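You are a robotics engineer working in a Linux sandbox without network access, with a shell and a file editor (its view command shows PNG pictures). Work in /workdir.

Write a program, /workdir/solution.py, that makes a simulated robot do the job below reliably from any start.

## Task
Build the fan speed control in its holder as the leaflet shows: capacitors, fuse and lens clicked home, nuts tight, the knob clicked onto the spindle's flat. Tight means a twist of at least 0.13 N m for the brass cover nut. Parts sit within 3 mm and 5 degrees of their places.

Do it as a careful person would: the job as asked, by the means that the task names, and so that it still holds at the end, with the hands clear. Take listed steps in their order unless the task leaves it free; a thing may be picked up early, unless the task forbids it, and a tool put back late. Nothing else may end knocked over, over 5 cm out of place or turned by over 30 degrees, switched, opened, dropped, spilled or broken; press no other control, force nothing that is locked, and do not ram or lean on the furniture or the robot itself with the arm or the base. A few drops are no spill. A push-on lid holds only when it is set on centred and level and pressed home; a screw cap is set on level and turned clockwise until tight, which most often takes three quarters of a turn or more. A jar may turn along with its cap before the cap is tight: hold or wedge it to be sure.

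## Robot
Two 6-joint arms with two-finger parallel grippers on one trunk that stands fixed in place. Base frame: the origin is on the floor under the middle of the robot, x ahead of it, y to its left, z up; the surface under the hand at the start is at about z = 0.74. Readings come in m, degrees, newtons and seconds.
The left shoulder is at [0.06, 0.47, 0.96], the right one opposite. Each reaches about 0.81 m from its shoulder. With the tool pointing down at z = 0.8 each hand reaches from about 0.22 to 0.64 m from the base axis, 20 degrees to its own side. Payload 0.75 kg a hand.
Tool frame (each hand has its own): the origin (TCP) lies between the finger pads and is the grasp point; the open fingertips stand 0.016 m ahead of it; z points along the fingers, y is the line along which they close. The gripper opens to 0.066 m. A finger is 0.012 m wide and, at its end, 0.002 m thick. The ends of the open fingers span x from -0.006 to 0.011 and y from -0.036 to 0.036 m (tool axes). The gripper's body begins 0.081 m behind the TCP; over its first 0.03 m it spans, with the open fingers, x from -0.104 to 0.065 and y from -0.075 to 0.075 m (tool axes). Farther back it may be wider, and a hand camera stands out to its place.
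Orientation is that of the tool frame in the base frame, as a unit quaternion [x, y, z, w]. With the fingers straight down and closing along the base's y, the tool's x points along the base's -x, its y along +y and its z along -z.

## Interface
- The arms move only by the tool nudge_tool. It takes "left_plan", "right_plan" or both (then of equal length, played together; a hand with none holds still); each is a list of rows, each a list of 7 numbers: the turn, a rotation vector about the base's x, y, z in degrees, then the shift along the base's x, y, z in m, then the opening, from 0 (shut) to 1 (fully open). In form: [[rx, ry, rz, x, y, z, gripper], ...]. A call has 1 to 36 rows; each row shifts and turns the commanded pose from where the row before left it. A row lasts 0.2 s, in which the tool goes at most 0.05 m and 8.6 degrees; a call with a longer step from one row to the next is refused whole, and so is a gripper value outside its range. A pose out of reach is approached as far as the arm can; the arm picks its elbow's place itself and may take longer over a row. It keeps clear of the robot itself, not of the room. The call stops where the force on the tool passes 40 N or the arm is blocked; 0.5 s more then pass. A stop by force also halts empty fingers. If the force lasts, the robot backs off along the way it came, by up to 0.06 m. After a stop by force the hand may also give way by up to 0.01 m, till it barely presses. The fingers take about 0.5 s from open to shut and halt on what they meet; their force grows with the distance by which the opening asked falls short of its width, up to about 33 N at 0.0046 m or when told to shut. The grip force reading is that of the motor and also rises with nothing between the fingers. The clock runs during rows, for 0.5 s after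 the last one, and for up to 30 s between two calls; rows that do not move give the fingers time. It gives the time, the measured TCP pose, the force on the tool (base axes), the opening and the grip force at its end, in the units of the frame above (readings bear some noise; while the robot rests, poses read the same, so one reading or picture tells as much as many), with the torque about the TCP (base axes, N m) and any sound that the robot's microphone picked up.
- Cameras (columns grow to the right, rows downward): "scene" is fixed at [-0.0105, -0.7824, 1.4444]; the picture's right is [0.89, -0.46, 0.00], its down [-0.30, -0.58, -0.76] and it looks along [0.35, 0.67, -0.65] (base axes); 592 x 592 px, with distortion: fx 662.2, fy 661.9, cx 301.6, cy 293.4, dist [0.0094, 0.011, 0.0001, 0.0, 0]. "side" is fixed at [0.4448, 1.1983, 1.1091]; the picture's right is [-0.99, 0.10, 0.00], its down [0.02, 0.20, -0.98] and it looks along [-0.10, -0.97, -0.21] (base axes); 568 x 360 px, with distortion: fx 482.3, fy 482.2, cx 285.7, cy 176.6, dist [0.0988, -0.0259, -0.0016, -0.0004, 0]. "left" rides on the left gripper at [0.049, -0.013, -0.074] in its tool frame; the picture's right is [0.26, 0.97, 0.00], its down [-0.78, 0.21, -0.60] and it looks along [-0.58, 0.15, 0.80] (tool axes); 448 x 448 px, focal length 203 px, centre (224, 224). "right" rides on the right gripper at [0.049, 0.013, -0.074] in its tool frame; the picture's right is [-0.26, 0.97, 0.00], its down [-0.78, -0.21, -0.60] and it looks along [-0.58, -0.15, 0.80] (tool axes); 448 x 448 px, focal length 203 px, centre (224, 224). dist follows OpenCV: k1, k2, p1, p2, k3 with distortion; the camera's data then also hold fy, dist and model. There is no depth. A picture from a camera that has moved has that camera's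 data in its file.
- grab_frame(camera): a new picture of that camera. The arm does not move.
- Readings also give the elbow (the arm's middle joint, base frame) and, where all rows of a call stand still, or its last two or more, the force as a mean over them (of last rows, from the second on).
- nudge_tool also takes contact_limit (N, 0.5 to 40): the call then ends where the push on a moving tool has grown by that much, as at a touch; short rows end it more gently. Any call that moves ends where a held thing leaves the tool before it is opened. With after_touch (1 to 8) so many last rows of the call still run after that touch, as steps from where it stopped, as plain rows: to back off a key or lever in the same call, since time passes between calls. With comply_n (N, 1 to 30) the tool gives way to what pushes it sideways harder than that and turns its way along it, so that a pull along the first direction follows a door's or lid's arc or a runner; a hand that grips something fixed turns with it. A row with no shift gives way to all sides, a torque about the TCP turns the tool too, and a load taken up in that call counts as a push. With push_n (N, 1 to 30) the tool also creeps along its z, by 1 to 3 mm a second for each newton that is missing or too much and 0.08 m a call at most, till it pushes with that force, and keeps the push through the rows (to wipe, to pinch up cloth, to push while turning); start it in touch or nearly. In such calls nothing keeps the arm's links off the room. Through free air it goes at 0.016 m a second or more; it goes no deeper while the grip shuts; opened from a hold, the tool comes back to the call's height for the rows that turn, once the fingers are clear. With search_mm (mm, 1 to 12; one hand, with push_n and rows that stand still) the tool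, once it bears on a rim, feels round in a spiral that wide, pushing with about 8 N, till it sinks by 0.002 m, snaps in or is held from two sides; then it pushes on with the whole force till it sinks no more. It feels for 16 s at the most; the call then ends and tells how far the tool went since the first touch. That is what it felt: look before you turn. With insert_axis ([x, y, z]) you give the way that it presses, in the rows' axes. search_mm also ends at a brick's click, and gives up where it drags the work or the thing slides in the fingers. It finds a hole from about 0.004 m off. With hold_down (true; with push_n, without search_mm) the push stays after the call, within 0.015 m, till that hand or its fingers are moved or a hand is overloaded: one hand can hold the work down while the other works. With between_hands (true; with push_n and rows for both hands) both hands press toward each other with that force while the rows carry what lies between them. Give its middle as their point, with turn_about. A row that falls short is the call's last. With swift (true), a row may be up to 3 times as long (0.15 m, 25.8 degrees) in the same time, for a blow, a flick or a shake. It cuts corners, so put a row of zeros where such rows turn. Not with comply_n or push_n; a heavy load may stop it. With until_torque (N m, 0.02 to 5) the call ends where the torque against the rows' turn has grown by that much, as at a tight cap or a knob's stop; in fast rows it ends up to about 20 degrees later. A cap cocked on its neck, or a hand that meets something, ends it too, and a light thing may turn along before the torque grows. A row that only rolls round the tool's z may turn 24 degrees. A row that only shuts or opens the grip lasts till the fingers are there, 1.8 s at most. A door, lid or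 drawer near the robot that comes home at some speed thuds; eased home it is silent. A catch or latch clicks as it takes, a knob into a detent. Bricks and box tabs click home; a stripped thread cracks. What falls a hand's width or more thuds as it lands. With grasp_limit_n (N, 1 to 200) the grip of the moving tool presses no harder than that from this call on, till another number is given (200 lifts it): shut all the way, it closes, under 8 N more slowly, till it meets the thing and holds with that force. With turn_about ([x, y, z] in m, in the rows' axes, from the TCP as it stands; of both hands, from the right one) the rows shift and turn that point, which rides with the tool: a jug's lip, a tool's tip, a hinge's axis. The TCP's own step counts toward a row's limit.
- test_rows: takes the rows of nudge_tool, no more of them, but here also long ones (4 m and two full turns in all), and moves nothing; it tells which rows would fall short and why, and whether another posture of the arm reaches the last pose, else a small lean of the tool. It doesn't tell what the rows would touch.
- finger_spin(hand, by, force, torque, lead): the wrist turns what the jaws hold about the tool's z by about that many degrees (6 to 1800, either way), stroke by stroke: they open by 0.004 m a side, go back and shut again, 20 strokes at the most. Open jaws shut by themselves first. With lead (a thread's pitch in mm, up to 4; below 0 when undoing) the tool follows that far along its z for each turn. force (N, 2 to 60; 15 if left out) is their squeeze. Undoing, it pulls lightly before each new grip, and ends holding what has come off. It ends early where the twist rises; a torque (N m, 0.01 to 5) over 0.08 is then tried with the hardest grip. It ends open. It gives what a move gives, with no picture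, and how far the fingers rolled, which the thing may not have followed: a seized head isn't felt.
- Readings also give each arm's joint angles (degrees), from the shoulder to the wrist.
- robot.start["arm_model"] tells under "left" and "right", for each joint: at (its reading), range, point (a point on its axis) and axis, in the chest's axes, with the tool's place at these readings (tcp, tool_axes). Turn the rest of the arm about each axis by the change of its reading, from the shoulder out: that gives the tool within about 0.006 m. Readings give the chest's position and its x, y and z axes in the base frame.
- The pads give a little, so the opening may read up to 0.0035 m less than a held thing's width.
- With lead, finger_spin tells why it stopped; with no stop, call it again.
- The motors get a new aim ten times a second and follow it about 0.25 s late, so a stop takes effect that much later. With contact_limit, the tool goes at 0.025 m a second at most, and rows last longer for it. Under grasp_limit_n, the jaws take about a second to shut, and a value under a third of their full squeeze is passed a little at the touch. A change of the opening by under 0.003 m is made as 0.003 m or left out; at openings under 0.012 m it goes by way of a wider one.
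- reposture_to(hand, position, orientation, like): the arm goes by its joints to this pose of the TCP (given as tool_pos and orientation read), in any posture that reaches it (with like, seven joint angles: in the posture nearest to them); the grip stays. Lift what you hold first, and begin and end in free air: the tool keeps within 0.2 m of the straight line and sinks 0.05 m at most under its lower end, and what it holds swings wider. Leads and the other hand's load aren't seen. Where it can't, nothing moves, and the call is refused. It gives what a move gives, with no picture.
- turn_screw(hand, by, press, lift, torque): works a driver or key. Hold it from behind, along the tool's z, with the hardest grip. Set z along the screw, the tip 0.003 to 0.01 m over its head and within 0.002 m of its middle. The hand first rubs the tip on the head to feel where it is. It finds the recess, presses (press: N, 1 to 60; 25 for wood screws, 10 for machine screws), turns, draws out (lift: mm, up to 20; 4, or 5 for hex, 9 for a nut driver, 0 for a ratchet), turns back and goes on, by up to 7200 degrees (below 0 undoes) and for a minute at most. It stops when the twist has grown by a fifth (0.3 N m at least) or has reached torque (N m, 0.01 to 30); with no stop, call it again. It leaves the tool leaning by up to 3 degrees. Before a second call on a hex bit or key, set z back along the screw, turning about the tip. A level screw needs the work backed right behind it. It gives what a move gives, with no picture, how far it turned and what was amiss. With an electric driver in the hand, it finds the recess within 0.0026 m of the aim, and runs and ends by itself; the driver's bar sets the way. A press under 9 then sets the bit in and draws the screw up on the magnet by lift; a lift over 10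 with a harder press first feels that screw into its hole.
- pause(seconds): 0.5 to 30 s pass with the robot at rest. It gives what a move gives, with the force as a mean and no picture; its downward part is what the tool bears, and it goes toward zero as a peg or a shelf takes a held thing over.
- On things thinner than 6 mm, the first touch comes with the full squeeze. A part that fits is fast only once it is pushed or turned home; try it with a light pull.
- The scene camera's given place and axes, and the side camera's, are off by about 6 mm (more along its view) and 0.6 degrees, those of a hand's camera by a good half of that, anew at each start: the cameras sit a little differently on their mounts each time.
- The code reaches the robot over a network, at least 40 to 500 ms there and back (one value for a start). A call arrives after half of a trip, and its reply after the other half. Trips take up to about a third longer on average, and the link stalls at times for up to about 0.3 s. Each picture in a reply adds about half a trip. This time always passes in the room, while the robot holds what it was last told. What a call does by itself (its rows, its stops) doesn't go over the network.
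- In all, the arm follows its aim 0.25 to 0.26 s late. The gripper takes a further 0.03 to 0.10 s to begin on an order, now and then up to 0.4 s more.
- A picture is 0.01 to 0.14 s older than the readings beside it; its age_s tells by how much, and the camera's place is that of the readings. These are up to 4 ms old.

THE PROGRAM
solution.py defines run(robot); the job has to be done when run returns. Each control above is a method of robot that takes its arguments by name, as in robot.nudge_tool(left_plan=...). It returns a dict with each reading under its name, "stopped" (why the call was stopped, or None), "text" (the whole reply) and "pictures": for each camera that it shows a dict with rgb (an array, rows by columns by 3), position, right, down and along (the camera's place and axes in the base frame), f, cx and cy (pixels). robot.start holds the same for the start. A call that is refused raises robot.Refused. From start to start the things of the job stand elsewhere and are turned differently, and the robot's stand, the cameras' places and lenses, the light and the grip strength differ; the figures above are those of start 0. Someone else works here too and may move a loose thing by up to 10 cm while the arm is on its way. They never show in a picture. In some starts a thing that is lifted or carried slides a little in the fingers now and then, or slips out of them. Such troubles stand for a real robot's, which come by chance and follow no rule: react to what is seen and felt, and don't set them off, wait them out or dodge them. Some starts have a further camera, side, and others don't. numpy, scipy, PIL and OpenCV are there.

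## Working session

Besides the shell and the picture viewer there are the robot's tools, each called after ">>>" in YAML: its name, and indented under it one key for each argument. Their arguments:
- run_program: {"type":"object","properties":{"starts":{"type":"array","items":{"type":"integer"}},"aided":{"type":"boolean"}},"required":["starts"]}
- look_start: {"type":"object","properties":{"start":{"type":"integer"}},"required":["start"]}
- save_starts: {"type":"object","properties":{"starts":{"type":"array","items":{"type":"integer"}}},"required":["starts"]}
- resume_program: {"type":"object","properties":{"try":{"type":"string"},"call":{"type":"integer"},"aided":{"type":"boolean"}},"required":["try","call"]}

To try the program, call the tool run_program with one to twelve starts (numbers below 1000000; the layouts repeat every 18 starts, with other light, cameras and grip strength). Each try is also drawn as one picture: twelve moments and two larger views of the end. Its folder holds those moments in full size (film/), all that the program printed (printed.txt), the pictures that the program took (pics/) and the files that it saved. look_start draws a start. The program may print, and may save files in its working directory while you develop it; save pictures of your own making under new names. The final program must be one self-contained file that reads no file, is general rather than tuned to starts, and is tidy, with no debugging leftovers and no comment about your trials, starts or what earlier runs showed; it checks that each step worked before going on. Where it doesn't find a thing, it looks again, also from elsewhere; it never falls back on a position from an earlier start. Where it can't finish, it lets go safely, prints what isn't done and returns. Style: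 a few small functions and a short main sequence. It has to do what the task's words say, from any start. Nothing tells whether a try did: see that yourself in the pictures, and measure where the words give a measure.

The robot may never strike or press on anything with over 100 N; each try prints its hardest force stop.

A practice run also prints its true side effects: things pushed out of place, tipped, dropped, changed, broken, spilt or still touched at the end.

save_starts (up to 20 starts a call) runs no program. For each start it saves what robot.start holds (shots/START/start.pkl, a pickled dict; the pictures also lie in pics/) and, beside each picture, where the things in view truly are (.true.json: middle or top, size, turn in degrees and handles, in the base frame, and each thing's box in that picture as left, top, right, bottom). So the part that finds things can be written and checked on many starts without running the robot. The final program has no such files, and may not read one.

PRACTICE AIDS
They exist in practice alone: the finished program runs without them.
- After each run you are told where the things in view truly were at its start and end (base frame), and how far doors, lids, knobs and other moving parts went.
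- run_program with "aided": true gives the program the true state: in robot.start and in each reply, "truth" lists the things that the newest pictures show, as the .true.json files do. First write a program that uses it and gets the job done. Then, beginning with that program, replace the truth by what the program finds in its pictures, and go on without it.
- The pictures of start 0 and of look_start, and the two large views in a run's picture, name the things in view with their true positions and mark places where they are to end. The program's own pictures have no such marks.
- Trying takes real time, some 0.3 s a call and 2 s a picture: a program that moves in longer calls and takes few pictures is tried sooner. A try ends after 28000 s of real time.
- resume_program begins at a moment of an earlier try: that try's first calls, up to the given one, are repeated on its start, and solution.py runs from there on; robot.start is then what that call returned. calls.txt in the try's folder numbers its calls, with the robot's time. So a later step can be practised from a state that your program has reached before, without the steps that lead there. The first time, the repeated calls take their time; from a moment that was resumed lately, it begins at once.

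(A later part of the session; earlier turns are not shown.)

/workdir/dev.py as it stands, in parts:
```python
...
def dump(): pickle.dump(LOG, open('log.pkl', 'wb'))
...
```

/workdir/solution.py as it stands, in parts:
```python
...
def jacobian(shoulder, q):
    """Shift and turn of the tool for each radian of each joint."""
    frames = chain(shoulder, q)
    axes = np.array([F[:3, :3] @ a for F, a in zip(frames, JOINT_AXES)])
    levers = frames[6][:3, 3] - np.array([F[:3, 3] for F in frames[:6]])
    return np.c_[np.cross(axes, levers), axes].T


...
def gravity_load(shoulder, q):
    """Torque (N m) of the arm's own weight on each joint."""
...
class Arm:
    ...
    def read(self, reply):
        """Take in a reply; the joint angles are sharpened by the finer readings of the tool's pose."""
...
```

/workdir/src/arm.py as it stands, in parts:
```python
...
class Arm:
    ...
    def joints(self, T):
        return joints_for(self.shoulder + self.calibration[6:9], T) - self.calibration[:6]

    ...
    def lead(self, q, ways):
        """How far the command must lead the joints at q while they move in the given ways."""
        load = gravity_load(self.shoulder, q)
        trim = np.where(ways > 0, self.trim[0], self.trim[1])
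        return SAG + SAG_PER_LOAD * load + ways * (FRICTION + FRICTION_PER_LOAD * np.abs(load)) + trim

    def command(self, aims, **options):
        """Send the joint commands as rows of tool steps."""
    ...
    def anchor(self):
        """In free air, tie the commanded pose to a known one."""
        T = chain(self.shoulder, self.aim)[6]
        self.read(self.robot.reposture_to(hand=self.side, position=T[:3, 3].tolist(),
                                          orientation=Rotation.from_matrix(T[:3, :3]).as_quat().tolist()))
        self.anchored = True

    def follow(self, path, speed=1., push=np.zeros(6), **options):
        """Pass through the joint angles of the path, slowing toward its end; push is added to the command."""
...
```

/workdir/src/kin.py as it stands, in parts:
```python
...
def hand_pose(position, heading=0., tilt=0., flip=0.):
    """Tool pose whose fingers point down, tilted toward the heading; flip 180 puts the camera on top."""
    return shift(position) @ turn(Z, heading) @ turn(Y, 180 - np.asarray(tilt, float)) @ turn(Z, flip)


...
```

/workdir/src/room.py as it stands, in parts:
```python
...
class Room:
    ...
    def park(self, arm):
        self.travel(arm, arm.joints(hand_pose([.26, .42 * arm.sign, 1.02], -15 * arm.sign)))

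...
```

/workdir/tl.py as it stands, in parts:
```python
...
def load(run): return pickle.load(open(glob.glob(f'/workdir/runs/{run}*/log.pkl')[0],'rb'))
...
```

```bash
cd /workdir && cat src/find.py; head -30 runs/011_start4/calls.txt | cut -c1-200; wc -l runs/011_start4/calls.txt
```

```text
# ---------------------------------------------------------------- finding the parts

RANDOM = np.random.default_rng(0)


def map_furniture(room, views):
    """Find the table's outline, the leaflet and the parts board."""
    base = room.pose_of('base')
    green = cv2.morphologyEx(np.uint8(chart(views, [TABLE], TABLE_Z)[..., 0] > .4), cv2.MORPH_OPEN, np.ones((4, 4)))
    outline = cv2.approxPolyDP(cv2.convexHull(cv2.findNonZero(green)), 1, True)[:, 0]
    top = cv2.fillConvexPoly(0 * green, cv2.convexHull(outline), 1)
    room.inland = cv2.distanceTransform(np.pad(top, 1), cv2.DIST_L2, 5)[1:-1, 1:-1] * CHART_STEP
    yaw = np.degrees(np.arctan2(base[1, 0], base[0, 0]))
    behind = np.abs((CHART - base[:2, 3]) @ base[:2, 0] - .13) < .09
    guess, _ = spot(room.prepare(views, 'leaflet', 'wall'), LEAFLET_FOOT, (BACKDROP, TABLE), TABLE_Z, yaw + np.arange(-8, 9), behind)
    leaflet = refine(views, LEAFLET, guess, spread((6, 8, .3), (.1, .1, 1)), (9, 6, 4, 2)).pose
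    table = Shape([Solid([(*CHART[i, j] / MM, z) for j, i in outline for z in (-30, -4)], TABLE, 999)])
    room.things.update(leaflet=(LEAFLET, leaflet), wall=(WALL, leaflet), table=(table, shift(TABLE_Z * Z)))
    guess, match = spot(room.prepare(views), TRAY, (WOOD,), TRAY_Z, range(-90, 90, 3), top)
    fits = [refine(views, TRAY, guess @ turn(Z, half), spread((5, 5, 1), (.2, .2, 2)), (7, 4, 2, 1.5)) for half in (0, 180)]
    if match > .25:
        room.things['tray'] = (TRAY, max(fits, key=lambda fit: fit.share).pose)


def colour_evidence(views, part):
    """For each view and paint of the part, a picture that is above 0 for that paint and below 0 against it."""
    evidence = []
    for view in views:
        strange, maps = view.strangeness(), {}
        for paint in set(part.shape.patches[2]) - {BARE}:
            like = np.maximum(view.likeness(paint), .5 * strange) - .35
            maps[paint] = np.where(view.unexplained(paint) > 0, like, np.minimum(like, .5 * strange) - .1).astype(np.float32)
        evidence.append(maps)
    return evidence


def colour_match(views, evidence, part, poses):
    """For each pose, how much of the part's surface shows its paints, beside a part of its mean size that all does."""
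    points, normals, paints = part.shape.patches
    placed, gain = apply(poses, points), 0
    weights = np.where((paints == STEEL) & (part.paint != STEEL), .4, 1)
    for view, maps in zip(views, evidence):
        eye = unit(apply(inverse(poses), view.camera[:3, 3][None])[:, 0] - part.shape.middle)
        areas, pixels = np.maximum(eye @ normals.T, 0) * weights, view.project(placed)
        areas *= view.inside(pixels)
        for paint, picture in maps.items():
            gain = gain + (areas[:, paints == paint] * sample(picture, pixels[:, paints == paint])).sum(1)
    return gain / (len(views) * .65 * (np.linalg.norm(normals, axis=1) @ weights) / 4)


def rough_poses(views, evidence, part, poses, count, level):
    """Move the poses about, level or freely, till they match the colours; gives the best few and their matches."""
    poses, middle = poses @ shift(part.shape.middle), shift(-part.shape.middle)
    size = np.linalg.norm(part.shape.high - part.shape.middle)
    scale = np.r_[[3 * MM + size / 10] * 2, np.array([3 * MM, .15, .15]) * (not level), .15]
    for shrink in np.geomspace(1, .15, 10):
        steps = RANDOM.normal(size=(len(poses), 8 + 200 // len(poses), 6)) * scale * shrink
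        steps[:, 0] = 0
        turns = Rotation.from_rotvec(steps[..., 3:].reshape(-1, 3)).as_matrix().reshape(steps.shape[:2] + (3, 3))
        trials = pose(turns @ poses[:, None, :3, :3], poses[:, None, :3, 3] + steps[..., :3])
        lowest = (trials[..., 2, :3] @ (part.shape.corners - part.shape.middle).T).min(-1) + trials[..., 2, 3]
        trials[..., 2, 3] += np.maximum(TABLE_Z - MM - lowest, 0)
        scores = colour_match(views, evidence, part, trials.reshape(-1, 4, 4) @ middle).reshape(trials.shape[:2])
        poses, scores = trials[np.arange(len(poses)), scores.argmax(1)], scores.max(1)
        keep = distinct(part, poses, scores)[:max(count, int(len(poses) * .7))]
        poses, scores = poses[keep], scores[keep]
    return poses[:count] @ middle, scores[:count]


def resting_poses(room, part, rest, place):
    """The part at rest, turned all ways, with its first solid above the place and on whatever is there."""
    below = [thing for name, thing in room.things.items() if name in ('tray', 'base', 'contact disc', 'cover') and name != part.name]
    eye = np.r_[place[:2], 1]
    depths = cast(below, eye, unit(np.array([(x, y, -.25) for x, y in product((-4 * MM, 0, 4 * MM), repeat=2)])))[0]
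    T = part.resting(rest, np.r_[0, 0, max(1 - np.median(depths), TABLE_Z)])
    return shift(eye - Z) @ turn(Z, np.arange(0, 360, 20)) @ shift(-apply(T, part.shape.middles[0]) * [1, 1, 0]) @ T


def distinct(part, poses, scores):
    """Indices of the poses, best first, without those that are turned nearly like a better one."""
    keep = []
    for k in np.argsort(-scores):
        if not keep or turn_apart(part.look_alikes, poses[k], poses[keep]).min() > 18:
            keep.append(k)
    return keep


def turn_apart(twins, T, others):
    """Degrees between a pose and others, at the twin that is nearest."""
    traces = np.einsum('tij,...ij->...t', (T @ twins)[:, :3, :3], others[..., :3, :3])
    return np.degrees(np.arccos(np.clip((traces.max(-1) - 1) / 2, -1, 1)))


def views_of(views, point, count):
    """The views that show the point best."""
    def merit(view):
        pixel = view.project(point)
        seen = view.inside(pixel, 15) and view.expected[int(pixel[1]) // 4, int(pixel[0]) // 4] not in (FINGER, BACKDROP)
        return seen / np.linalg.norm(point - view.camera[:3, 3])
    return [view for view in sorted(views, key=merit, reverse=True)[:count] if merit(view)]


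def candidates(room, views, part):
    """Where the views show something like the part: (match, pose), best first."""
    room.prepare(views, part.name)
    size = np.sqrt(np.prod(np.sort(part.shape.high - part.shape.low)[1:])) / CHART_STEP / 3
    peaks = []
    for height in (TABLE_Z, TRAY_Z, BASE_Z):
        top = min(apply(part.resting(part.rests[0], height * Z), part.shape.solids[0].corners)[:, 2].max(), height + .04)
        like = chart(views, [part.paint], .7 * top + .3 * height)[..., 0] * (room.inland > 0)
        score = cv2.GaussianBlur(like, (0, 0), size) - .7 * cv2.GaussianBlur(like, (0, 0), 2.5 * size)
        peaks += [(score[i, j], *CHART[i, j], height) for i, j in np.argwhere((score == cv2.dilate(score, np.ones((7, 7)))) & (score > .02))]
    found, places = [], []
    for score, *place in sorted(peaks, reverse=True):
        near = views_of(views, np.array(place), 4)
        if near and len(found) < 4 and score > .35 * max(peaks)[0] and all(np.linalg.norm(np.subtract(place, other)[:2]) > .018 for other in places):
            starts = np.concatenate([resting_poses(room, part, rest, place) for rest in part.rests[:2]])
            poses, scores = rough_poses(near, colour_evidence(near, part), part, starts, 1, True)
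            found.append((scores[0], poses[0]))
            places.append(place)
    return sorted(found, key=lambda find: -find[0])


def line_evidence(views, part, T):
    """How well the part's thin lines (pins, pointer) stand out where this pose shows them; below 0 if they don't."""
    total = 0.
    for view, (start, end) in product(views, part.lines):
        points, eye = apply(T, np.linspace(start, end, 6)), view.camera[:3, 3]
        pixels, distance = view.project(points), np.linalg.norm(points - eye, axis=1)
        scale = view.focal / distance.mean()
        across = unit(pixels[-1] - pixels[0]) @ [[0, 1], [-1, 0]] * scale * MM
        seen = view.inside(pixels) & (cast(view.hiders + [(part.shape, T)], eye, view.rays(pixels))[0] > distance - 2.5 * MM)
        profile = np.sqrt(sample(view.rgb, pixels[:, None] + np.arange(-3, 3.1, .5)[:, None] * across))
        if seen.sum() > 2:
            profile = profile[seen].mean(0)
            ridge = np.minimum(*[np.linalg.norm(profile[4:9] - flank, axis=1) for flank in (profile[:5], profile[8:])]).max()
            total += (min(ridge, 3) - .8) * np.linalg.norm(pixels[-1] - pixels[0]) / np.linalg.norm(end - start) / 1500
    return total


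def unrest(room, part, T):
    """A penalty for a pose that floats, sinks into something, leans on nothing or is an unusual one to rest in."""
    points = apply(T, part.shape.skin_points)
    gaps = [points[:, 2].min() - TABLE_Z] + [shape.distance(apply(inverse(U), points)).min()
                                             for name, (shape, U) in room.things.items() if name not in (part.name, 'table')]
    first, second = np.sort(gaps)[:2] / MM
    lean = min(np.linalg.norm((part.twins[:, :3, :3] @ T[2, :3]) - rest[2, :3], axis=1).min() for rest in part.rests)
    unusual = min(abs(T[2, 2] - part.rests[0][2, 2]), 1.5)
    return min(.03 * max(abs(first) - 1, 0), .2) + min(lean, .1) * (.3 + (second > 3)) + .05 * unusual


def fit_part(room, views, part, guess):
    """The pose near the guess that best matches edges and colours in the views, and how well it does."""
    evidence, place = colour_evidence(room.prepare(views, part.name), part), apply(guess, part.shape.middles[0])
    level, free, reaches = spread((4, 4, .5), (.5, .5, 12)), spread(4, 12), (7, 5, 3, 2, 1.5)
    fits, middle = [], shift(part.shape.middles[0])
    for rest in part.rests:
        poses = rough_poses(views, evidence, part, resting_poses(room, part, rest, place), 1 + (len(part.rests) < 5), True)[0]
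        fits += [refine(views, part.shape, T, level, reaches) for T in poses]
    leans = pose(Rotation.from_rotvec(RANDOM.normal(size=(54, 3)) * [.5, .5, 0]).as_matrix(), place + 3 * MM * Z) @ shift(-place)
    starts = leans @ np.tile(resting_poses(room, part, part.rests[0], place), (3, 1, 1))
    fits += [refine(views, part.shape, T, free, reaches) for T in rough_poses(views, evidence, part, starts, 5, False)[0]]
    if part.pointed:
        pointed = [max(fit.pose @ turn(Z, np.arange(0, 360, 8)), key=lambda T: line_evidence(views, part, T)) for fit in fits]
        fits = [refine(views, part.shape, T, free if k else level, reaches[1:]) for k, T in enumerate(pointed)]
    length = np.median([fit.length for fit in fits]) + 2
    match = lambda fit: colour_match(views, evidence, part, fit.pose[None])[0]
    merit = lambda fit: ((fit.share - .3) * fit.length / length + .3 * match(fit) - unrest(room, part, fit.pose)
                         + .03 * line_evidence(views, part, fit.pose))
    best = max(fits, key=merit)
    if len(part.twins) > 1:
        others = [best.pose @ middle @ turn(axis, 180) @ inverse(middle) for axis in (X, Y)]
    elif part.pointed:
        others = []
    else:
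        others = best.pose @ middle @ turn(Z, np.arange(20, 360, 20)) @ inverse(middle)
        others = others[np.argsort(-colour_match(views, evidence, part, others))[:6]]
    prior = free if unrest(room, part, best.pose) > .02 else level
    best = max([best] + [refine(views, part.shape, T, prior, reaches[1:]) for T in others], key=merit)
    return best.pose, best.share, match(best)


def find_among(room, views, part):
    """Place the part where the views show it best; False if they don't show it."""
    found = candidates(room, views, part)
    fits = [fit_part(room, views_of(views, apply(T, part.shape.middle), 4) or views, part, T)
            for match, T in found if match > max(found[0][0] - .2, 0)]
    fits = [fit for fit in fits if fit[1] > .33 and fit[2] > .1]
    if fits:
        room.things[part.name] = (part.shape, max(fits, key=lambda fit: fit[1] + .5 * fit[2])[0])
    report('find', part.name, [(round(float(f[1]), 2), round(float(f[2]), 2)) for f in fits])
    return bool(fits)


def nearest_arm(room, point):
    return min(room.arms, key=lambda arm: np.linalg.norm(point - arm.shoulder))


def inspect(room, part):
    """Look at the part from close by and from three sides; False if it isn't where it was."""
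    guess, views = room.pose_of(part.name), []
    middle, size = apply(guess, part.shape.middle), np.linalg.norm(part.shape.high - part.shape.middle)
    for extra in (.02, 0, 0):
        arm = nearest_arm(room, middle)
        arm.opening = FULL_WIDTH
        view = look_at(room, arm, middle, .115 + size * .8 + extra, views, -.3)
        views += [view] if view else []
    if not views:
        return False
    T, share, match = fit_part(room, views, part, guess)
    report('inspect', part.name, len(views), share, match, views=views, part=part, T=T)
    if share < .33 or match < .2:
        return False
    room.things[part.name] = (part.shape, T)
    return True


def locate(room, part):
    """Make sure where the part is: look where it was, then round about, then all over the table."""
    if part.name in room.things:
        if inspect(room, part):
            return
        middle = apply(room.things.pop(part.name)[1], part.shape.middle) * [1, 1, 0] + TRAY_Z * Z
        with room.careful():
            views = [look_at(room, nearest_arm(room, middle + step), middle + step, .22)
                     for step in .06 * np.array([-X, Y, X, -Y])]
        if find_among(room, [view for view in views if view], part) and inspect(room, part):
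            return
    room.things.pop(part.name, None)
    with room.careful():
        views = survey(room, room.arms[0]) + survey(room, room.arms[1])
    if not (find_among(room, views, part) and inspect(room, part)):
        room.things.pop(part.name, None)
        raise Setback(f'the {part.name} is not to be seen')
1 0.9 s reposture_to
2 1.7 s reposture_to
3 4.4 s nudge_tool
4 5.8 s nudge_tool
5 7.3 s nudge_tool
6 7.5 s grab_frame
7 9.5 s nudge_tool
8 9.6 s grab_frame
9 10.2 s grab_frame
10 14.4 s nudge_tool
11 14.5 s grab_frame
12 21.7 s nudge_tool
13 21.8 s grab_frame
14 30.1 s nudge_tool
15 30.2 s grab_frame
16 36.4 s nudge_tool
17 36.6 s grab_frame
18 43.6 s nudge_tool
19 43.8 s grab_frame
20 51.2 s nudge_tool
21 51.3 s grab_frame
22 55.1 s nudge_tool
23 55.2 s grab_frame
24 62.9 s nudge_tool
25 63.1 s grab_frame
26 65.6 s nudge_tool
27 65.8 s grab_frame
28 67.8 s nudge_tool
29 67.9 s grab_frame
30 70.1 s nudge_tool
338 runs/011_start4/calls.txt
```

```bash
cd /workdir && cat > tmp/c1.py <<'EOF'
import pickle, numpy as np
exec(open('solution.py').read().split('import pickle, time')[0])
np.set_printoptions(suppress=True, linewidth=200, precision=3)
for s in (0,1,4):
    L=pickle.load(open(f'runs/011_start{s}/log.pkl','rb'))
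    for side in ('left','right'):
        M=[e for e in L if e['kind']=='move' and e['h']==side and e.get('sent')]
        sh=np.array([.06,.47*(1 if side=='left' else -1),.96])
        q=np.array([e['q'] for e in M]); aim=np.array([e['aim'] for e in M])
        tau=np.array([jacobian(sh,e['q']).T@np.r_[e['F'],e['M']] for e in M])
        g=gravity_load(sh,q)
        d=aim-q
        ok=np.abs(d).max(1)<12
        print(s,side,len(M))
        for k in range(6):
            A=np.c_[tau[:,k],g[:,k],np.ones(len(q))][ok]
            w=np.ones(len(A))
            for it in range(10):
                c=np.linalg.lstsq(A*w[:,None],d[ok,k]*w,rcond=None)[0]
                r=d[ok,k]-A@c; w=1/np.sqrt(1+(r/(2*np.median(np.abs(r))))**2)
            print('  ',k,c,'res',np.median(np.abs(r)).round(3),'range d',np.percentile(d[ok,k],[1,25,75,99]))
EOF
./py tmp/c1.py
```

```text
0 left 21
   0 [-0.43   0.    -0.041] res 0.114 range d [-0.426 -0.352  0.23   0.408]
   1 [-0.403  0.077 -1.26 ] res 0.324 range d [-1.998 -1.374 -0.407 -0.244]
   2 [-0.18  -0.33   0.737] res 0.134 range d [-1.114 -0.801 -0.08   0.112]
   3 [-0.239 -1.898 -0.029] res 0.142 range d [-0.522 -0.088  0.389  0.694]
   4 [-0.081 -0.981 -0.016] res 0.092 range d [-0.514 -0.27   0.169  0.277]
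   5 [ -3.61  -64.414  -0.301] res 0.126 range d [-0.775 -0.476  0.169  0.448]
0 right 46
   0 [-0.59   0.    -0.182] res 0.255 range d [-1.876 -0.44   0.239  0.481]
   1 [-0.266  0.117 -1.306] res 0.406 range d [-1.64  -1.289 -0.193 -0.055]
   2 [-0.256 -0.151 -0.105] res 0.162 range d [-2.167 -0.91  -0.135  0.187]
   3 [-0.102 -1.658 -0.039] res 0.204 range d [-0.826 -0.313  0.159  7.076]
   4 [-0.03  -0.162  0.075] res 0.143 range d [-6.234 -0.096  0.196  0.539]
   5 [ -3.594 -44.355   0.077] res 0.187 range d [-1.464 -0.227  0.368  0.614]
1 left 52
   0 [-0.091  0.     0.133] res 0.141 range d [-0.988 -0.07   0.223  0.61 ]
   1 [-0.198 -0.01  -0.701] res 0.211 range d [-2.606 -0.938 -0.417  2.189]
   2 [-0.219 -0.147 -0.001] res 0.243 range d [-1.488 -0.946 -0.206  1.57 ]
   3 [-0.924  0.005 -0.212] res 0.298 range d [-2.151 -0.619  0.133  0.66 ]
   4 [-0.062  0.475  0.184] res 0.223 range d [-0.401 -0.081  0.405  1.308]
   5 [-1.874 50.357  0.176] res 0.295 range d [-0.865 -0.072  0.436  1.183]
1 right 41
   0 [-0.206  0.    -0.002] res 0.179 range d [-0.468 -0.185  0.161  0.324]
   1 [-0.391  0.012 -0.842] res 0.563 range d [-2.224 -1.626 -0.328 -0.023]
   2 [-0.255 -0.243  0.174] res 0.241 range d [-1.8   -1.068 -0.302  0.229]
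   3 [-0.626 -0.637  0.058] res 0.118 range d [-0.526 -0.099  0.248  0.797]
   4 [ 0.039 -0.493  0.082] res 0.22 range d [-0.547 -0.145  0.272  0.551]
   5 [  -4.274 -115.503   -0.007] res 0.186 range d [-0.632 -0.359  0.246  0.644]
4 left 155
   0 [-0.556  0.    -0.054] res 0.364 range d [-1.183 -0.495  0.33   3.09 ]
   1 [-0.229 -0.209 -0.169] res 0.206 range d [-3.368 -1.779 -0.482  2.554]
   2 [-0.263 -1.023  4.148] res 0.297 range d [-1.188  0.646  1.57   4.793]
   3 [-0.661 -1.249 -0.08 ] res 0.201 range d [-2.459 -0.406  0.443  2.051]
   4 [-0.159 -1.305 -0.233] res 0.236 range d [-1.168 -0.318  0.173  0.63 ]
   5 [  -3.435 -104.812   -0.21 ] res 0.423 range d [-1.548 -0.544  0.662  1.847]
4 right 81
   0 [-0.221  0.    -0.046] res 0.178 range d [-0.346 -0.234  0.225  0.393]
   1 [-0.332  0.091 -1.395] res 0.418 range d [-2.065 -1.571 -0.267 -0.112]
   2 [-0.278  0.014 -0.697] res 0.189 range d [-1.761 -1.096 -0.156  0.188]
   3 [-0.053 -1.346  0.012] res 0.195 range d [-1.608 -0.222  0.214  1.221]
   4 [ 0.026 -0.381  0.039] res 0.144 range d [-0.359 -0.134  0.2    0.455]
   5 [ -4.087 -18.32    0.003] res 0.206 range d [-1.266 -0.33   0.362  1.804]
```

```bash
cd /workdir && cat > tmp/c2.py <<'EOF'
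import pickle, numpy as np, sys
exec(open('solution.py').read().split('import pickle, time')[0])
np.set_printoptions(suppress=True, linewidth=220, precision=2, sign=' ', floatmode='fixed')
s,t0,t1=sys.argv[1],float(sys.argv[2]),float(sys.argv[3])
L=pickle.load(open(f'runs/{s}/log.pkl','rb'))
prev={}
for e in L:
    if e['kind']=='move':
        p=prev.get(e['h']); prev[e['h']]=e
        if p and t0<=e['t']<=t1:
            print('%5.1f'%e['t'],e['h'][0],'dq',e['q']-p['q'],'da',e['aim']-p['aim'],'a-q',e['aim']-e['q'],'dx',(e['T']-p['T'])[:3,3]*1e3)
    elif t0<=e['t']<=t1: print(e['tag'])
print(prev['left']['q'])
EOF
./py tmp/c2.py 011_start1 280 327
```

```text
280.3 l dq [ 0.21 -4.20  1.15 -3.86  1.06  4.82] da [ 0.07 -6.19  2.00 -4.01  0.91  5.01] a-q [ 0.05 -2.69  0.28  0.36  0.02  0.14] dx [  2.39   1.99  32.47]
load
289.0 l dq [ 14.74 -32.07  12.08 -27.04   4.22 155.88] da [ 0.00  0.00  0.00  0.00  0.00  0.00] a-q [ -14.68   29.38  -11.80   27.40   -4.20 -155.75] dx [  62.97  141.18  201.91]
296.0 l dq [  6.44  36.34 -33.01 -11.36   1.72  65.88] da [ 21.26   6.44 -22.59 -39.09   6.13 222.01] a-q [ 0.14 -0.52 -1.38 -0.33  0.21  0.39] dx [  94.43  -32.28 -186.25]
load
assembly
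297.9 l dq [ 0.00  0.80  0.55  0.57 -1.01 -0.58] da [-0.02  0.50  1.66  1.01 -1.42 -1.07] a-q [ 0.12 -0.82 -0.26  0.11 -0.20 -0.10] dx [ -1.17   0.79 -10.78]
299.1 l dq [ 0.00 -0.53  0.44  0.73 -0.92 -0.87] da [ 0.02 -2.14  0.15  0.10 -0.39 -0.18] a-q [ 0.13 -2.42 -0.55 -0.52  0.32  0.60] dx [ 1.93 -1.75  4.99]
300.1 l dq [ 0.00 -0.01 -0.03 -0.42  0.28  0.38] da [ 0.01 -0.09  0.28  0.30 -0.23 -0.12] a-q [ 0.14 -2.50 -0.25  0.19 -0.19  0.10] dx [-0.92  0.42 -0.51]
301.1 l dq [ 0.00 -0.03 -0.01  0.00  0.01  0.01] da [ 0.06 -0.01 -0.04 -0.24 -0.01  0.22] a-q [ 0.19 -2.49 -0.28 -0.05 -0.21  0.31] dx [ 0.10 -0.00  0.39]
302.1 l dq [ 0.01  0.00 -0.02  0.07 -0.12 -0.03] da [ 0.02 -0.03  0.04 -0.08 -0.05  0.06] a-q [ 0.20 -2.52 -0.22 -0.20 -0.14  0.40] dx [ 0.39 -0.30  0.30]
303.1 l dq [ 0.00 -0.03  0.02 -0.03  0.00  0.01] da [ 0.00  0.00 -0.01 -0.02 -0.13  0.01] a-q [ 0.20 -2.48 -0.25 -0.18 -0.27  0.40] dx [-0.03  0.02  0.21]
304.1 l dq [ 0.01 -0.03  0.02 -0.01  0.01  0.01] da [ 0.02 -0.03  0.05 -0.06 -0.06  0.04] a-q [ 0.21 -2.49 -0.22 -0.23 -0.35  0.44] dx [ 0.03  0.10  0.19]
load
assembly
305.7 l dq [ 0.03  0.90 -1.16 -0.54  0.58  0.61] da [-0.04  2.62 -1.88 -0.64  1.21  0.69] a-q [ 0.13 -0.78 -0.94 -0.32  0.28  0.51] dx [ 0.72 -0.55 -4.09]
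306.7 l dq [-0.01  0.13 -0.26 -0.31  0.42  0.20] da [ 0.00  0.01 -0.07 -0.30  0.21  0.19] a-q [ 0.14 -0.90 -0.74 -0.32  0.07  0.51] dx [-0.46  0.37 -0.62]
307.7 l dq [ 0.00  0.03 -0.05 -0.00  0.02  0.01] da [-0.01  0.05 -0.22 -0.30  0.27  0.29] a-q [ 0.13 -0.88 -0.91 -0.61  0.31  0.79] dx [ 0.11 -0.01 -0.00]
308.7 l dq [ 0.01  0.01 -0.01 -0.02 -0.00  0.07] da [ 0.00  0.03 -0.07 -0.06  0.06  0.06] a-q [ 0.13 -0.86 -0.97 -0.65  0.38  0.78] dx [ 0.00  0.01 -0.10]
309.7 l dq [-0.02  0.03 -0.03  0.05 -0.04  0.03] da [ 0.01  0.01 -0.02 -0.04  0.02  0.04] a-q [ 0.15 -0.88 -0.96 -0.73  0.44  0.79] dx [ 0.08 -0.29  0.01]
310.7 l dq [ 0.00  0.00  0.00  0.00  0.00  0.00] da [-0.02  0.02 -0.04  0.04  0.05 -0.03] a-q [ 0.14 -0.85 -1.00 -0.69  0.49  0.76] dx [ 0.00  0.00  0.00]
311.6 l dq [ 0.00  0.00  0.00  0.00  0.00  0.00] da [ 0.00  0.00  0.00  0.00  0.00  0.00] a-q [ 0.14 -0.85 -1.00 -0.69  0.49  0.76] dx [ 0.00  0.00  0.00]
313.0 l dq [-0.06  0.07  0.45  0.60 -0.92 -0.41] da [ 0.01  0.15  0.88  0.45 -0.85 -0.80] a-q [ 0.20 -0.76 -0.58 -0.84  0.56  0.38] dx [ 0.08 -1.19 -1.99]
314.4 l dq [ 0.00  0.05 -0.24 -0.12  0.33 -0.08] da [ 0.00  0.31 -0.45  0.17 -0.09 -0.25] a-q [ 0.20 -0.50 -0.79 -0.55  0.14  0.21] dx [ 0.14  0.26  0.49]
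316.2 l dq [-0.04  0.14 -0.12 -0.02 -0.17 -0.02] da [ 0.00  0.32 -0.03  0.17 -0.38 -0.25] a-q [ 0.24 -0.32 -0.70 -0.35 -0.07 -0.01] dx [ 0.01 -0.99 -0.73]
317.8 l dq [ 0.14 -0.07  0.01 -0.69 -0.12  0.02] da [-0.00  0.42  0.81 -1.82  0.58  0.13] a-q [ 0.10  0.16  0.11 -1.48  0.62  0.09] dx [-0.05  0.10 -0.15]
319.0 l dq [ 0.00  0.00  0.00  0.00  0.00  0.00] da [ 0.00  0.00  0.00  0.00  0.00  0.00] a-q [ 0.10  0.16  0.11 -1.48  0.62  0.09] dx [ 0.00  0.00  0.00]
320.6 l dq [ 0.36 -0.13 -0.24 -1.98  0.18  0.12] da [-0.40  0.87  0.56 -2.40  0.51  0.01] a-q [-0.67  1.16  0.90 -1.89  0.95 -0.02] dx [-0.21  0.74  0.16]
321.8 l dq [-0.01  0.01 -0.03 -0.01  0.04  0.00] da [ 0.00  0.00  0.00  0.00  0.00  0.00] a-q [-0.66  1.15  0.93 -1.88  0.90 -0.02] dx [-0.06 -0.03 -0.01]
324.6 l dq [ 0.33 -0.16 -0.10 -2.00  0.18  0.15] da [ 0.00  0.87  0.56 -2.25  0.58  0.01] a-q [-0.99  2.18  1.59 -2.14  1.31 -0.16] dx [-0.89  0.62 -0.21]
325.7 l dq [ 0.00 -0.02  0.04  0.03 -0.00  0.00] da [ 0.00  0.00  0.00  0.00  0.00  0.00] a-q [-0.99  2.20  1.55 -2.17  1.31 -0.16] dx [-0.03  0.13  0.00]
327.0 l dq [ 0.17  0.78  0.08 -5.73  1.01  0.63] da [ 0.00  0.00  0.00  0.00  0.00  0.00] a-q [-1.16  1.42  1.47  3.56  0.30 -0.79] dx [-12.86  -0.60 -16.88]
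[-43.72  58.29  54.63  25.58  45.31 115.80]
```

```bash
cd /workdir && cat tl.py; cat > tmp/v1.py <<'EOF'
import pickle, numpy as np, sys, cv2
exec(open('solution.py').read().split('import pickle, time')[0])
ims=[]
for s,ts in (('011_start1',(304,)),('011_start4',(454,566,728))):
    L=pickle.load(open(f'runs/{s}/log.pkl','rb'))
    for t in ts:
        e=[e for e in L if e['kind']=='report' and e['tag']=='assembly' and abs(e['t']-t)<1.5][0]
        im=e['views'][0]['pic']['rgb']
        ims.append(cv2.resize(im[90:330,90:330] if 1 else im,(720,720),interpolation=cv2.INTER_CUBIC))
cv2.imwrite('tmp/a.png',np.vstack([np.hstack(ims[:2]),np.hstack(ims[2:])])[...,::-1])
EOF
./py tmp/v1.py
```

```text
import pickle,cv2,numpy as np,glob
np.set_printoptions(suppress=True,linewidth=200,precision=4)
def load(run): return pickle.load(open(glob.glob(f'/workdir/runs/{run}*/log.pkl')[0],'rb'))
def pics(run,tag=None): return [e for e in load(run) if e['kind']=='pic' and (tag is None or e['tag']==tag)]
def grid(ims,n,fn='/workdir/tmp/a.png'):
    h=max(i.shape[0] for i in ims); w=max(i.shape[1] for i in ims)
    ims=[np.pad(i,((0,h-i.shape[0]),(0,w-i.shape[1]),(0,0))) for i in ims]
    while len(ims)%n: ims.append(np.zeros_like(ims[0]))
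    cv2.imwrite(fn,np.vstack([np.hstack(ims[k:k+n]) for k in range(0,len(ims),n)])[...,::-1])
def up(im,s): return cv2.resize(im,None,fx=s,fy=s,interpolation=cv2.INTER_CUBIC)
def gam(im,g=0.7): return (255*(im/255.)**g).astype(np.uint8)
```

View /workdir/tmp/a.png

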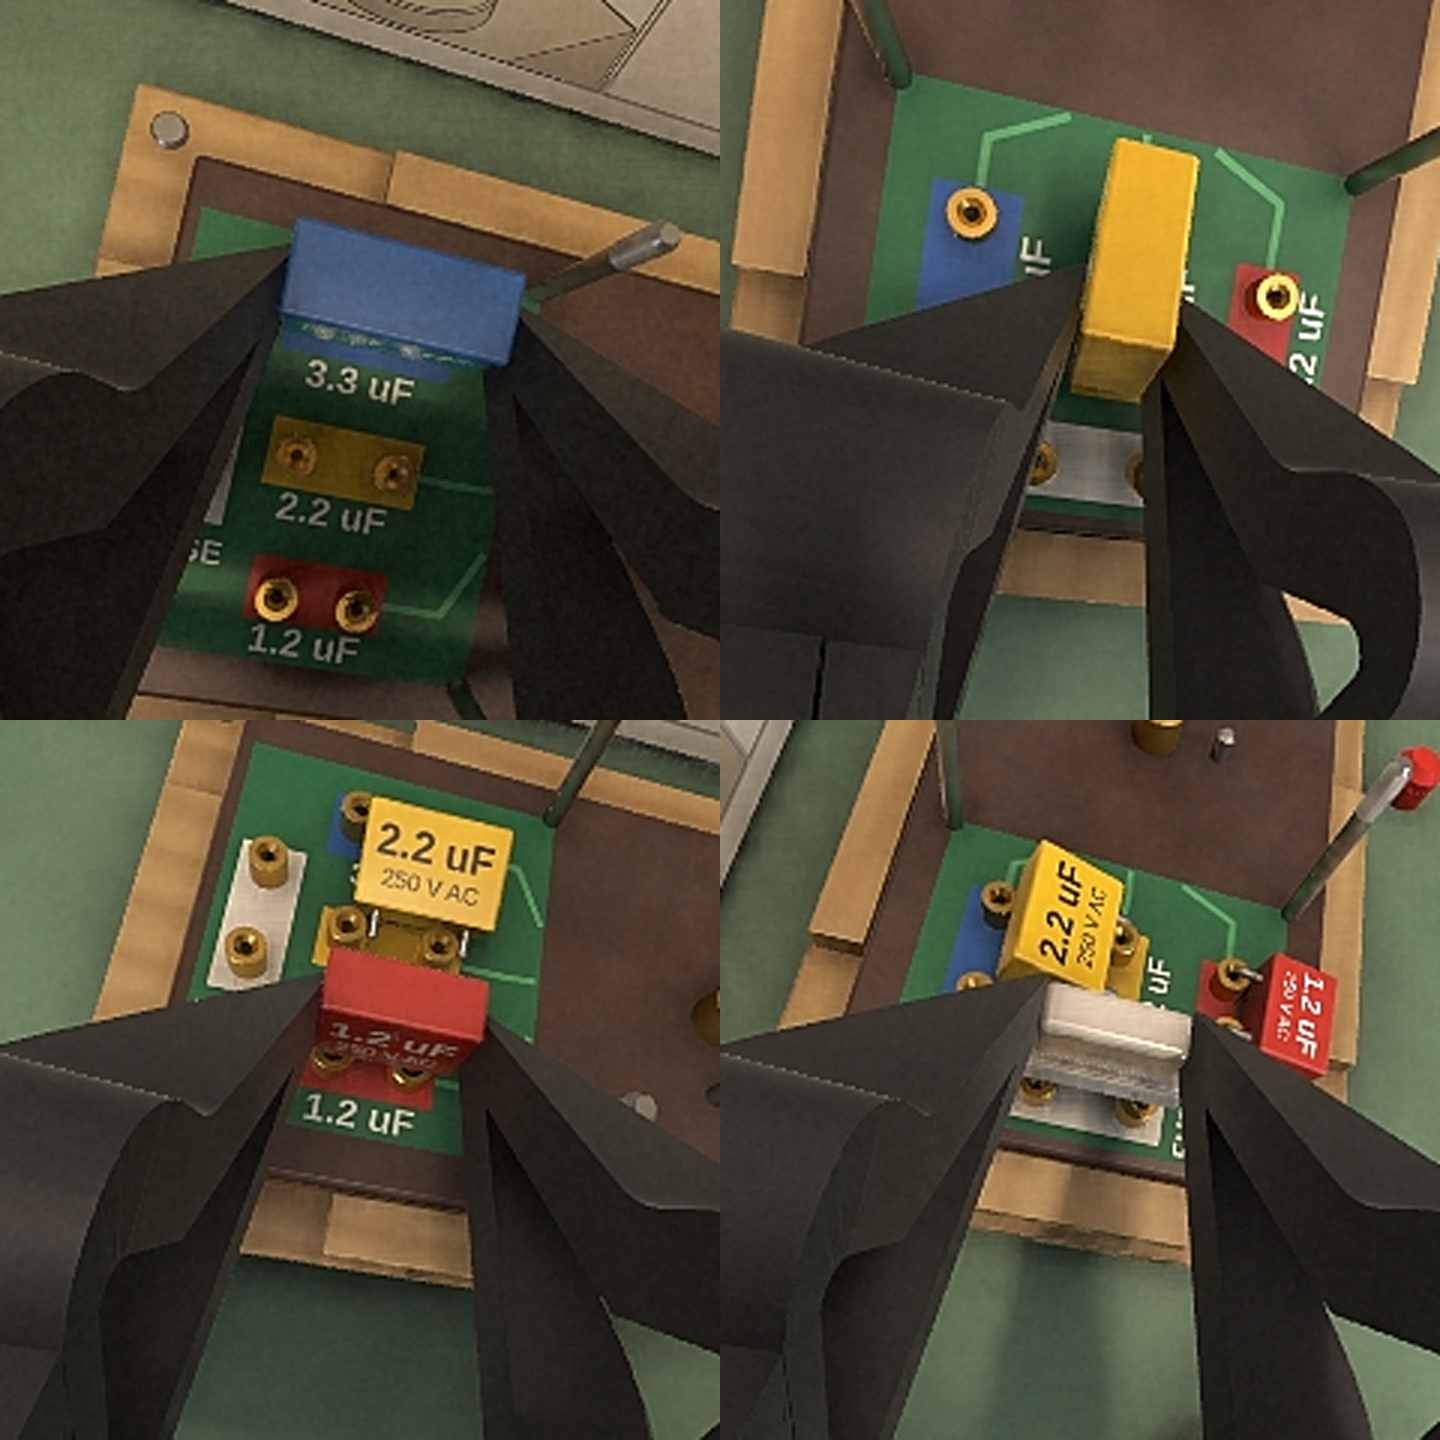

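```bash
cd /workdir && cat > tmp/e10.py <<'EOF'
def run(robot):
    room = Room(robot); out = {}
    try:
        for arm in room.arms: arm.anchor()
        room.park(room.arms[0])
        arm = room.arms[1]
        for pi, T in enumerate((hand_pose([.5, .1, .93], 0, 38, 180), hand_pose([.45, .1, .93], -60, 20, 0))):
            q0 = arm.joints(T)
            arm.follow([q0]); arm.anchor()
            centre = q0 + arm.lead(q0, np.zeros(6))
            def go(aims, tag):
                arm.command(list(aims)); out.setdefault((pi, tag), []).append(np.r_[arm.aim - centre, arm.q - q0, arm.force, arm.torque])
            size = np.array([.08, .14, .1, .12, .1, .12])
            for k in list(range(0, 14)) + list(range(14, -14, -1)) + list(range(-14, 8)):
                go([centre + k * size], 'stair')
            rng = np.random.default_rng(0)
            band = np.array([.26, .8, .4, .3, .25, .4])
            for n in range(16):
                s = np.array([1, 1, -1, 1, -1, 1]) * (1 if n % 2 else -1)
                far = [1.2, .5][n // 2 % 2]; rows = [3, 10][n // 4 % 2]
                start = centre - s * (band + far)
                go([start] * 3, 'back')
                go(np.linspace(centre + s * (band - far), centre + s * band, rows), 'come')
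            for n in range(8):
                go([centre + rng.normal(size=6) * .7], 'kick')
                amp = np.linspace(2.6, .6, [8, 16][n % 2])
                go([centre + band * a * (-1) ** i for i, a in enumerate(amp)] + [centre], 'dither')
            for n in range(8):
                go([centre + rng.normal(size=6) * .7], 'kick2')
                amp = np.repeat(np.linspace(2., .8, 8) * (-1) ** np.arange(8), 2)
                go([centre + band * a for i, a in enumerate(amp)] + [centre], 'dither2')
    except Exception: traceback.print_exc(file=__import__('sys').stdout)
    pickle.dump(out, open('out.pkl', 'wb'))
EOF
./mk dev.py tmp/e10.py
```

```text
1545 solution.py
```

>>> run_program:
  starts: [1,7]
  aided: true

```text
start 1: the program ran to its end; ended at 114 s after 103 calls; force stops 0; side effects: none; picture: runs/012_start1/film.png
truly, at the start (base frame, m): white contact disc middle [0.439, 0.241, 0.744], turned -16.0 degrees; wiper spindle middle [0.545, -0.19, 0.781], turned 72.0 degrees; pressure spring middle [0.624, -0.107, 0.746], turned -4.0 degrees; cream cover middle [0.582, 0.271, 0.763], turned -92.0 degrees; red film capacitor middle [0.433, -0.307, 0.745], turned 79.0 degrees; yellow film capacitor middle [0.444, 0.071, 0.746], turned 56.0 degrees; blue film capacitor middle [0.417, -0.264, 0.747], turned -14.0 degrees; porcelain fuse carrier middle [0.437, -0.212, 0.746], turned -61.0 degrees; brass cover nut middle [0.638, -0.337, 0.749], turned -51.0 degrees; brass cover nut middle [0.637, -0.219, 0.749], turned -147.0 degrees; red lamp lens middle [0.682, -0.303, 0.747], turned -85.0 degrees; black pointer knob middle [0.463, -0.011, 0.749], turned 153.0 degrees; speed control base middle [0.565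, 0.03, 0.779], turned -90.0 degrees; speed control parts board middle [0.54, -0.235, 0.751], turned -90.0 degrees; speed control leaflet middle [0.721, 0.03, 0.887], turned -90.0 degrees
truly, at the end (base frame, m): white contact disc middle [0.439, 0.241, 0.744], turned -16.0 degrees; wiper spindle middle [0.545, -0.19, 0.781], turned 72.0 degrees; pressure spring middle [0.624, -0.107, 0.746], turned -4.0 degrees; cream cover middle [0.582, 0.271, 0.763], turned -92.0 degrees; red film capacitor middle [0.433, -0.307, 0.745], turned 79.0 degrees; yellow film capacitor middle [0.444, 0.071, 0.746], turned 56.0 degrees; blue film capacitor middle [0.417, -0.264, 0.747], turned -14.0 degrees; porcelain fuse carrier middle [0.437, -0.212, 0.746], turned -61.0 degrees; brass cover nut middle [0.638, -0.337, 0.749], turned -51.0 degrees; brass cover nut middle [0.637, -0.219, 0.749], turned -147.0 degrees; red lamp lens middle [0.682, -0.303, 0.747], turned -85.0 degrees; black pointer knob middle [0.463, -0.011, 0.749], turned 153.0 degrees; speed control base middle [0.565, 0.03, 0.779], turned -90.0 degrees; speed control leaflet middle [0.721, 0.03, 0.887], turned -90.0 degrees; speed control parts board middle [0.54, -0.235, 0.751], turned -90.0 degrees
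   new key right joints allow a turn about the tool's z of [170.0, -170.0]
   new key left joints allow a turn about the tool's z of [60.0, -280.0]
   new key right_mean force [0.78, 0.45, 0.23]
   new key left_mean force [-6.16, 5.88, -0.13]
Traceback (most recent call last):
  File "solution.py", line 1539, in run
    go([centre + band * a * (-1) ** i for i, a in enumerate(amp)] + [centre], 'dither')
    ~~^^^^^^^^^^^^^^^^^^^^^^^^^^^^^^^^^^^^^^^^^^^^^^^^^^^^^^^^^^^^^^^^^^^^^^^^^^^^^^^^^
  File "solution.py", line 1524, in go
    arm.command(list(aims)); out.setdefault((pi, tag), []).append(np.r_[arm.aim - centre, arm.q - q0, arm.force, arm.torque])
    ~~~~~~~~~~~^^^^^^^^^^^^
  File "solution.py", line 1504, in _cm
    _command(self, aims, **o); LOG[-1].update(aim=self.aim, sent=True, load=self.load is not None)
    ~~~~~~~~^^^^^^^^^^^^^^^^^
  File "solution.py", line 670, in command
    self.read(self.robot.nudge_tool(**{f'{self.side}_plan': rows.tolist()}, **options))
              ~~~~~~~~~~~~~~~~~~~~~^^^^^^^^^^^^^^^^^^^^^^^^^^^^^^^^^^^^^^^^^^^^^^^^^^^
  File "solution.py", line 1483, in g
    r = f(**k); CLOCK[0] = r.get('clock', CLOCK[0]) or CLOCK[0]; TRUTH[0] = r.get('truth') or TRUTH[0]; REPLY[0] = r
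Refused: row 2 steps farther than a row can; nothing moved

start 7: the program ran to its end; ended at 123 s after 103 calls; force stops 0; side effects: none; picture: runs/012_start7/film.png
truly, at the start (base frame, m): white contact disc middle [0.432, 0.097, 0.744], turned -117.0 degrees; wiper spindle middle [0.453, -0.165, 0.769], turned -13.0 degrees; pressure spring middle [0.396, 0.122, 0.746], turned -119.0 degrees; cream cover middle [0.515, 0.315, 0.763], turned 69.0 degrees; red film capacitor middle [0.477, -0.099, 0.745], turned -107.0 degrees; yellow film capacitor middle [0.598, -0.308, 0.758], turned -173.0 degrees; blue film capacitor middle [0.579, -0.389, 0.747], turned -164.0 degrees; porcelain fuse carrier middle [0.621, -0.132, 0.755], turned 0.0 degrees; brass cover nut middle [0.422, -0.248, 0.749], turned 54.0 degrees; brass cover nut middle [0.554, -0.201, 0.761], turned -139.0 degrees; red lamp lens middle [0.516, -0.224, 0.759], turned -151.0 degrees; black pointer knob middle [0.435, -0.103, 0.749], turned 10.0 degrees; speed control parts board middle [0.54, -0.235, 0.751], turned -90.0 degrees; speed control base middle [0.565, 0.03, 0.779], turned -90.0 degrees; speed control leaflet middle [0.718, 0.047, 0.887], turned -91.0 degrees
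truly, at the end (base frame, m): white contact disc middle [0.432, 0.097, 0.744], turned -117.0 degrees; wiper spindle middle [0.453, -0.165, 0.769], turned -13.0 degrees; pressure spring middle [0.396, 0.122, 0.746], turned -119.0 degrees; cream cover middle [0.515, 0.315, 0.763], turned 69.0 degrees; red film capacitor middle [0.477, -0.099, 0.745], turned -107.0 degrees; yellow film capacitor middle [0.598, -0.308, 0.758], turned -173.0 degrees; blue film capacitor middle [0.579, -0.389, 0.747], turned -164.0 degrees; porcelain fuse carrier middle [0.621, -0.132, 0.755], turned 0.0 degrees; brass cover nut middle [0.422, -0.248, 0.749], turned 54.0 degrees; brass cover nut middle [0.554, -0.201, 0.761], turned -139.0 degrees; red lamp lens middle [0.516, -0.224, 0.759], turned -151.0 degrees; black pointer knob middle [0.435, -0.103, 0.749], turned 10.0 degrees; speed control base middle [0.565, 0.03, 0.779], turned -90.0 degrees; speed control leaflet middle [0.718, 0.047, 0.887], turned -91.0 degrees; speed control parts board middle [0.54, -0.235, 0.751], turned -90.0 degrees
   new key right joints allow a turn about the tool's z of [170.0, -170.0]
   new key left joints allow a turn about the tool's z of [60.0, -280.0]
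   new key left_mean force [-6.53, 6.45, 0.1]
   new key right_mean force [0.42, 0.09, -0.11]
Traceback (most recent call last):
  File "solution.py", line 1539, in run
    go([centre + band * a * (-1) ** i for i, a in enumerate(amp)] + [centre], 'dither')
    ~~^^^^^^^^^^^^^^^^^^^^^^^^^^^^^^^^^^^^^^^^^^^^^^^^^^^^^^^^^^^^^^^^^^^^^^^^^^^^^^^^^
  File "solution.py", line 1524, in go
    arm.command(list(aims)); out.setdefault((pi, tag), []).append(np.r_[arm.aim - centre, arm.q - q0, arm.force, arm.torque])
    ~~~~~~~~~~~^^^^^^^^^^^^
  File "solution.py", line 1504, in _cm
    _command(self, aims, **o); LOG[-1].update(aim=self.aim, sent=True, load=self.load is not None)
    ~~~~~~~~^^^^^^^^^^^^^^^^^
  File "solution.py", line 670, in command
    self.read(self.robot.nudge_tool(**{f'{self.side}_plan': rows.tolist()}, **options))
              ~~~~~~~~~~~~~~~~~~~~~^^^^^^^^^^^^^^^^^^^^^^^^^^^^^^^^^^^^^^^^^^^^^^^^^^^
  File "solution.py", line 1483, in g
    r = f(**k); CLOCK[0] = r.get('clock', CLOCK[0]) or CLOCK[0]; TRUTH[0] = r.get('truth') or TRUTH[0]; REPLY[0] = r
Refused: row 2 steps farther than a row can; nothing moved
```

```bash
cd /workdir && cat > tmp/c3.py <<'EOF'
import pickle, numpy as np, cv2
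np.set_printoptions(suppress=True, linewidth=220, precision=2, sign=' ', floatmode='fixed')
try:
    import matplotlib; print('mpl')
except Exception as e: print(e)
img=np.full((900,1350,3),255,np.uint8)
for s,col in ((1,(255,0,0)),(7,(0,0,255))):
    o=pickle.load(open(f'runs/012_start{s}/out.pkl','rb'))
    a=np.array(o[0,'stair'])
    for k in range(6):
        c=np.array([225+450*(k%3),225+450*(k//3)])
        for g in np.arange(-2,2.1,.5):
            cv2.line(img,(int(c[0]+g*100),c[1]-200),(int(c[0]+g*100),c[1]+200),(220,)*3); cv2.line(img,(c[0]-200,int(c[1]+g*100)),(c[0]+200,int(c[1]+g*100)),(220,)*3)
    for k in range(6):
        c=np.array([225+450*(k%3),225+450*(k//3)])
        p=np.int32(c+np.c_[a[:,k],-a[:,6+k]]*100)
        cv2.polylines(img,[p],False,col,1,cv2.LINE_AA)
        for x in p: cv2.circle(img,tuple(int(v) for v in x),2,col,-1)
    b=np.array(o[0,'come']); print(np.c_[b[:,6:12],b[:,:6]-b[:,6:12]])
cv2.imwrite('tmp/a.png',img)
EOF
./py tmp/c3.py
```

```text
No module named 'matplotlib'
[[-0.05 -0.20  0.18  0.08 -0.19 -0.26 -0.21 -0.60  0.22 -0.38  0.44 -0.14]
 [-0.12  0.23 -0.32  0.20  0.11 -0.08  0.38  0.57 -0.08  0.10 -0.36  0.48]
 [-0.19 -0.05  0.07  0.20  0.15 -0.46 -0.07 -0.75  0.33 -0.50  0.10  0.06]
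 [ 0.05  0.13 -0.13  0.05 -0.01  0.16  0.21  0.67 -0.27  0.25 -0.24  0.24]
 [ 0.15 -0.25  0.33  0.19 -0.13 -0.15 -0.41 -0.55  0.07 -0.49  0.38 -0.25]
 [-0.02  0.07 -0.23  0.04 -0.13  0.44  0.28  0.73 -0.17  0.26 -0.12 -0.04]
 [ 0.00 -0.07 -0.15 -0.19  0.28  0.03 -0.26 -0.73  0.55 -0.11 -0.03 -0.43]
 [-0.00  0.17 -0.22  0.11 -0.00  0.28  0.26  0.63 -0.18  0.19 -0.25  0.12]
 [-0.07 -0.11  0.04 -0.31  0.49 -0.06 -0.19 -0.69  0.36  0.01 -0.24 -0.34]
 [-0.08  0.14  0.07  0.29 -0.08 -0.27  0.34  0.66 -0.47  0.01 -0.17  0.67]
 [-0.12  0.13 -0.30  0.10  0.34 -0.35 -0.14 -0.93  0.70 -0.40 -0.09 -0.05]
 [-0.10  0.25 -0.28  0.28  0.04 -0.07  0.36  0.55 -0.12  0.02 -0.29  0.47]
 [ 0.06  0.07 -0.12 -0.01 -0.00  0.02 -0.32 -0.87  0.52 -0.29  0.25 -0.42]
 [ 0.02  0.11  0.07  0.48 -0.20 -0.29  0.24  0.69 -0.47 -0.18 -0.05  0.69]
 [-0.07 -0.02 -0.16  0.22  0.21 -0.26 -0.19 -0.78  0.56 -0.52  0.04 -0.14]
 [-0.01  0.29 -0.43  0.16 -0.10  0.32  0.27  0.51  0.03  0.14 -0.15  0.08]]
[[-0.01 -0.05  0.00  0.02  0.15 -0.34 -0.25 -0.75  0.40 -0.32  0.10 -0.06]
 [-0.09 -0.12  0.34  0.50 -0.31 -0.54  0.35  0.92 -0.74 -0.20  0.06  0.94]
 [-0.07  0.06 -0.08 -0.12  0.41 -0.46 -0.19 -0.86  0.48 -0.18 -0.16  0.06]
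 [ 0.05  0.14 -0.18 -0.01 -0.18  0.43  0.21  0.66 -0.22  0.31 -0.07 -0.03]
 [ 0.13 -0.01 -0.08 -0.10  0.11 -0.18 -0.39 -0.79  0.48 -0.20  0.14 -0.22]
 [ 0.05  0.21 -0.42 -0.08  0.03  0.38  0.21  0.59  0.02  0.38 -0.28  0.02]
 [-0.02 -0.12 -0.03 -0.13  0.21 -0.28 -0.24 -0.68  0.43 -0.17  0.04 -0.12]
 [-0.03  0.15 -0.28  0.20  0.08  0.26  0.29  0.65 -0.12  0.10 -0.33  0.14]
 [-0.11  0.11 -0.34 -0.09  0.19 -0.05 -0.15 -0.91  0.74 -0.21  0.06 -0.35]
 [-0.04  0.02 -0.16  0.16 -0.00 -0.07  0.30  0.78 -0.24  0.14 -0.25  0.47]
 [-0.02  0.08 -0.29 -0.07  0.18 -0.18 -0.24 -0.88  0.69 -0.23  0.07 -0.22]
 [ 0.12  0.01 -0.06 -0.04 -0.42  0.25  0.14  0.79 -0.34  0.34  0.17  0.15]
 [ 0.01 -0.06  0.07 -0.13  0.12 -0.36 -0.27 -0.74  0.33 -0.17  0.13 -0.04]
 [ 0.01 -0.05  0.17  0.46 -0.36 -0.26  0.25  0.85 -0.57 -0.16  0.11  0.66]
 [ 0.00 -0.12  0.02 -0.03  0.24 -0.25 -0.26 -0.68  0.38 -0.27  0.01 -0.15]
 [-0.08  0.18 -0.15  0.19 -0.00  0.16  0.34  0.62 -0.25  0.11 -0.25  0.24]]
```

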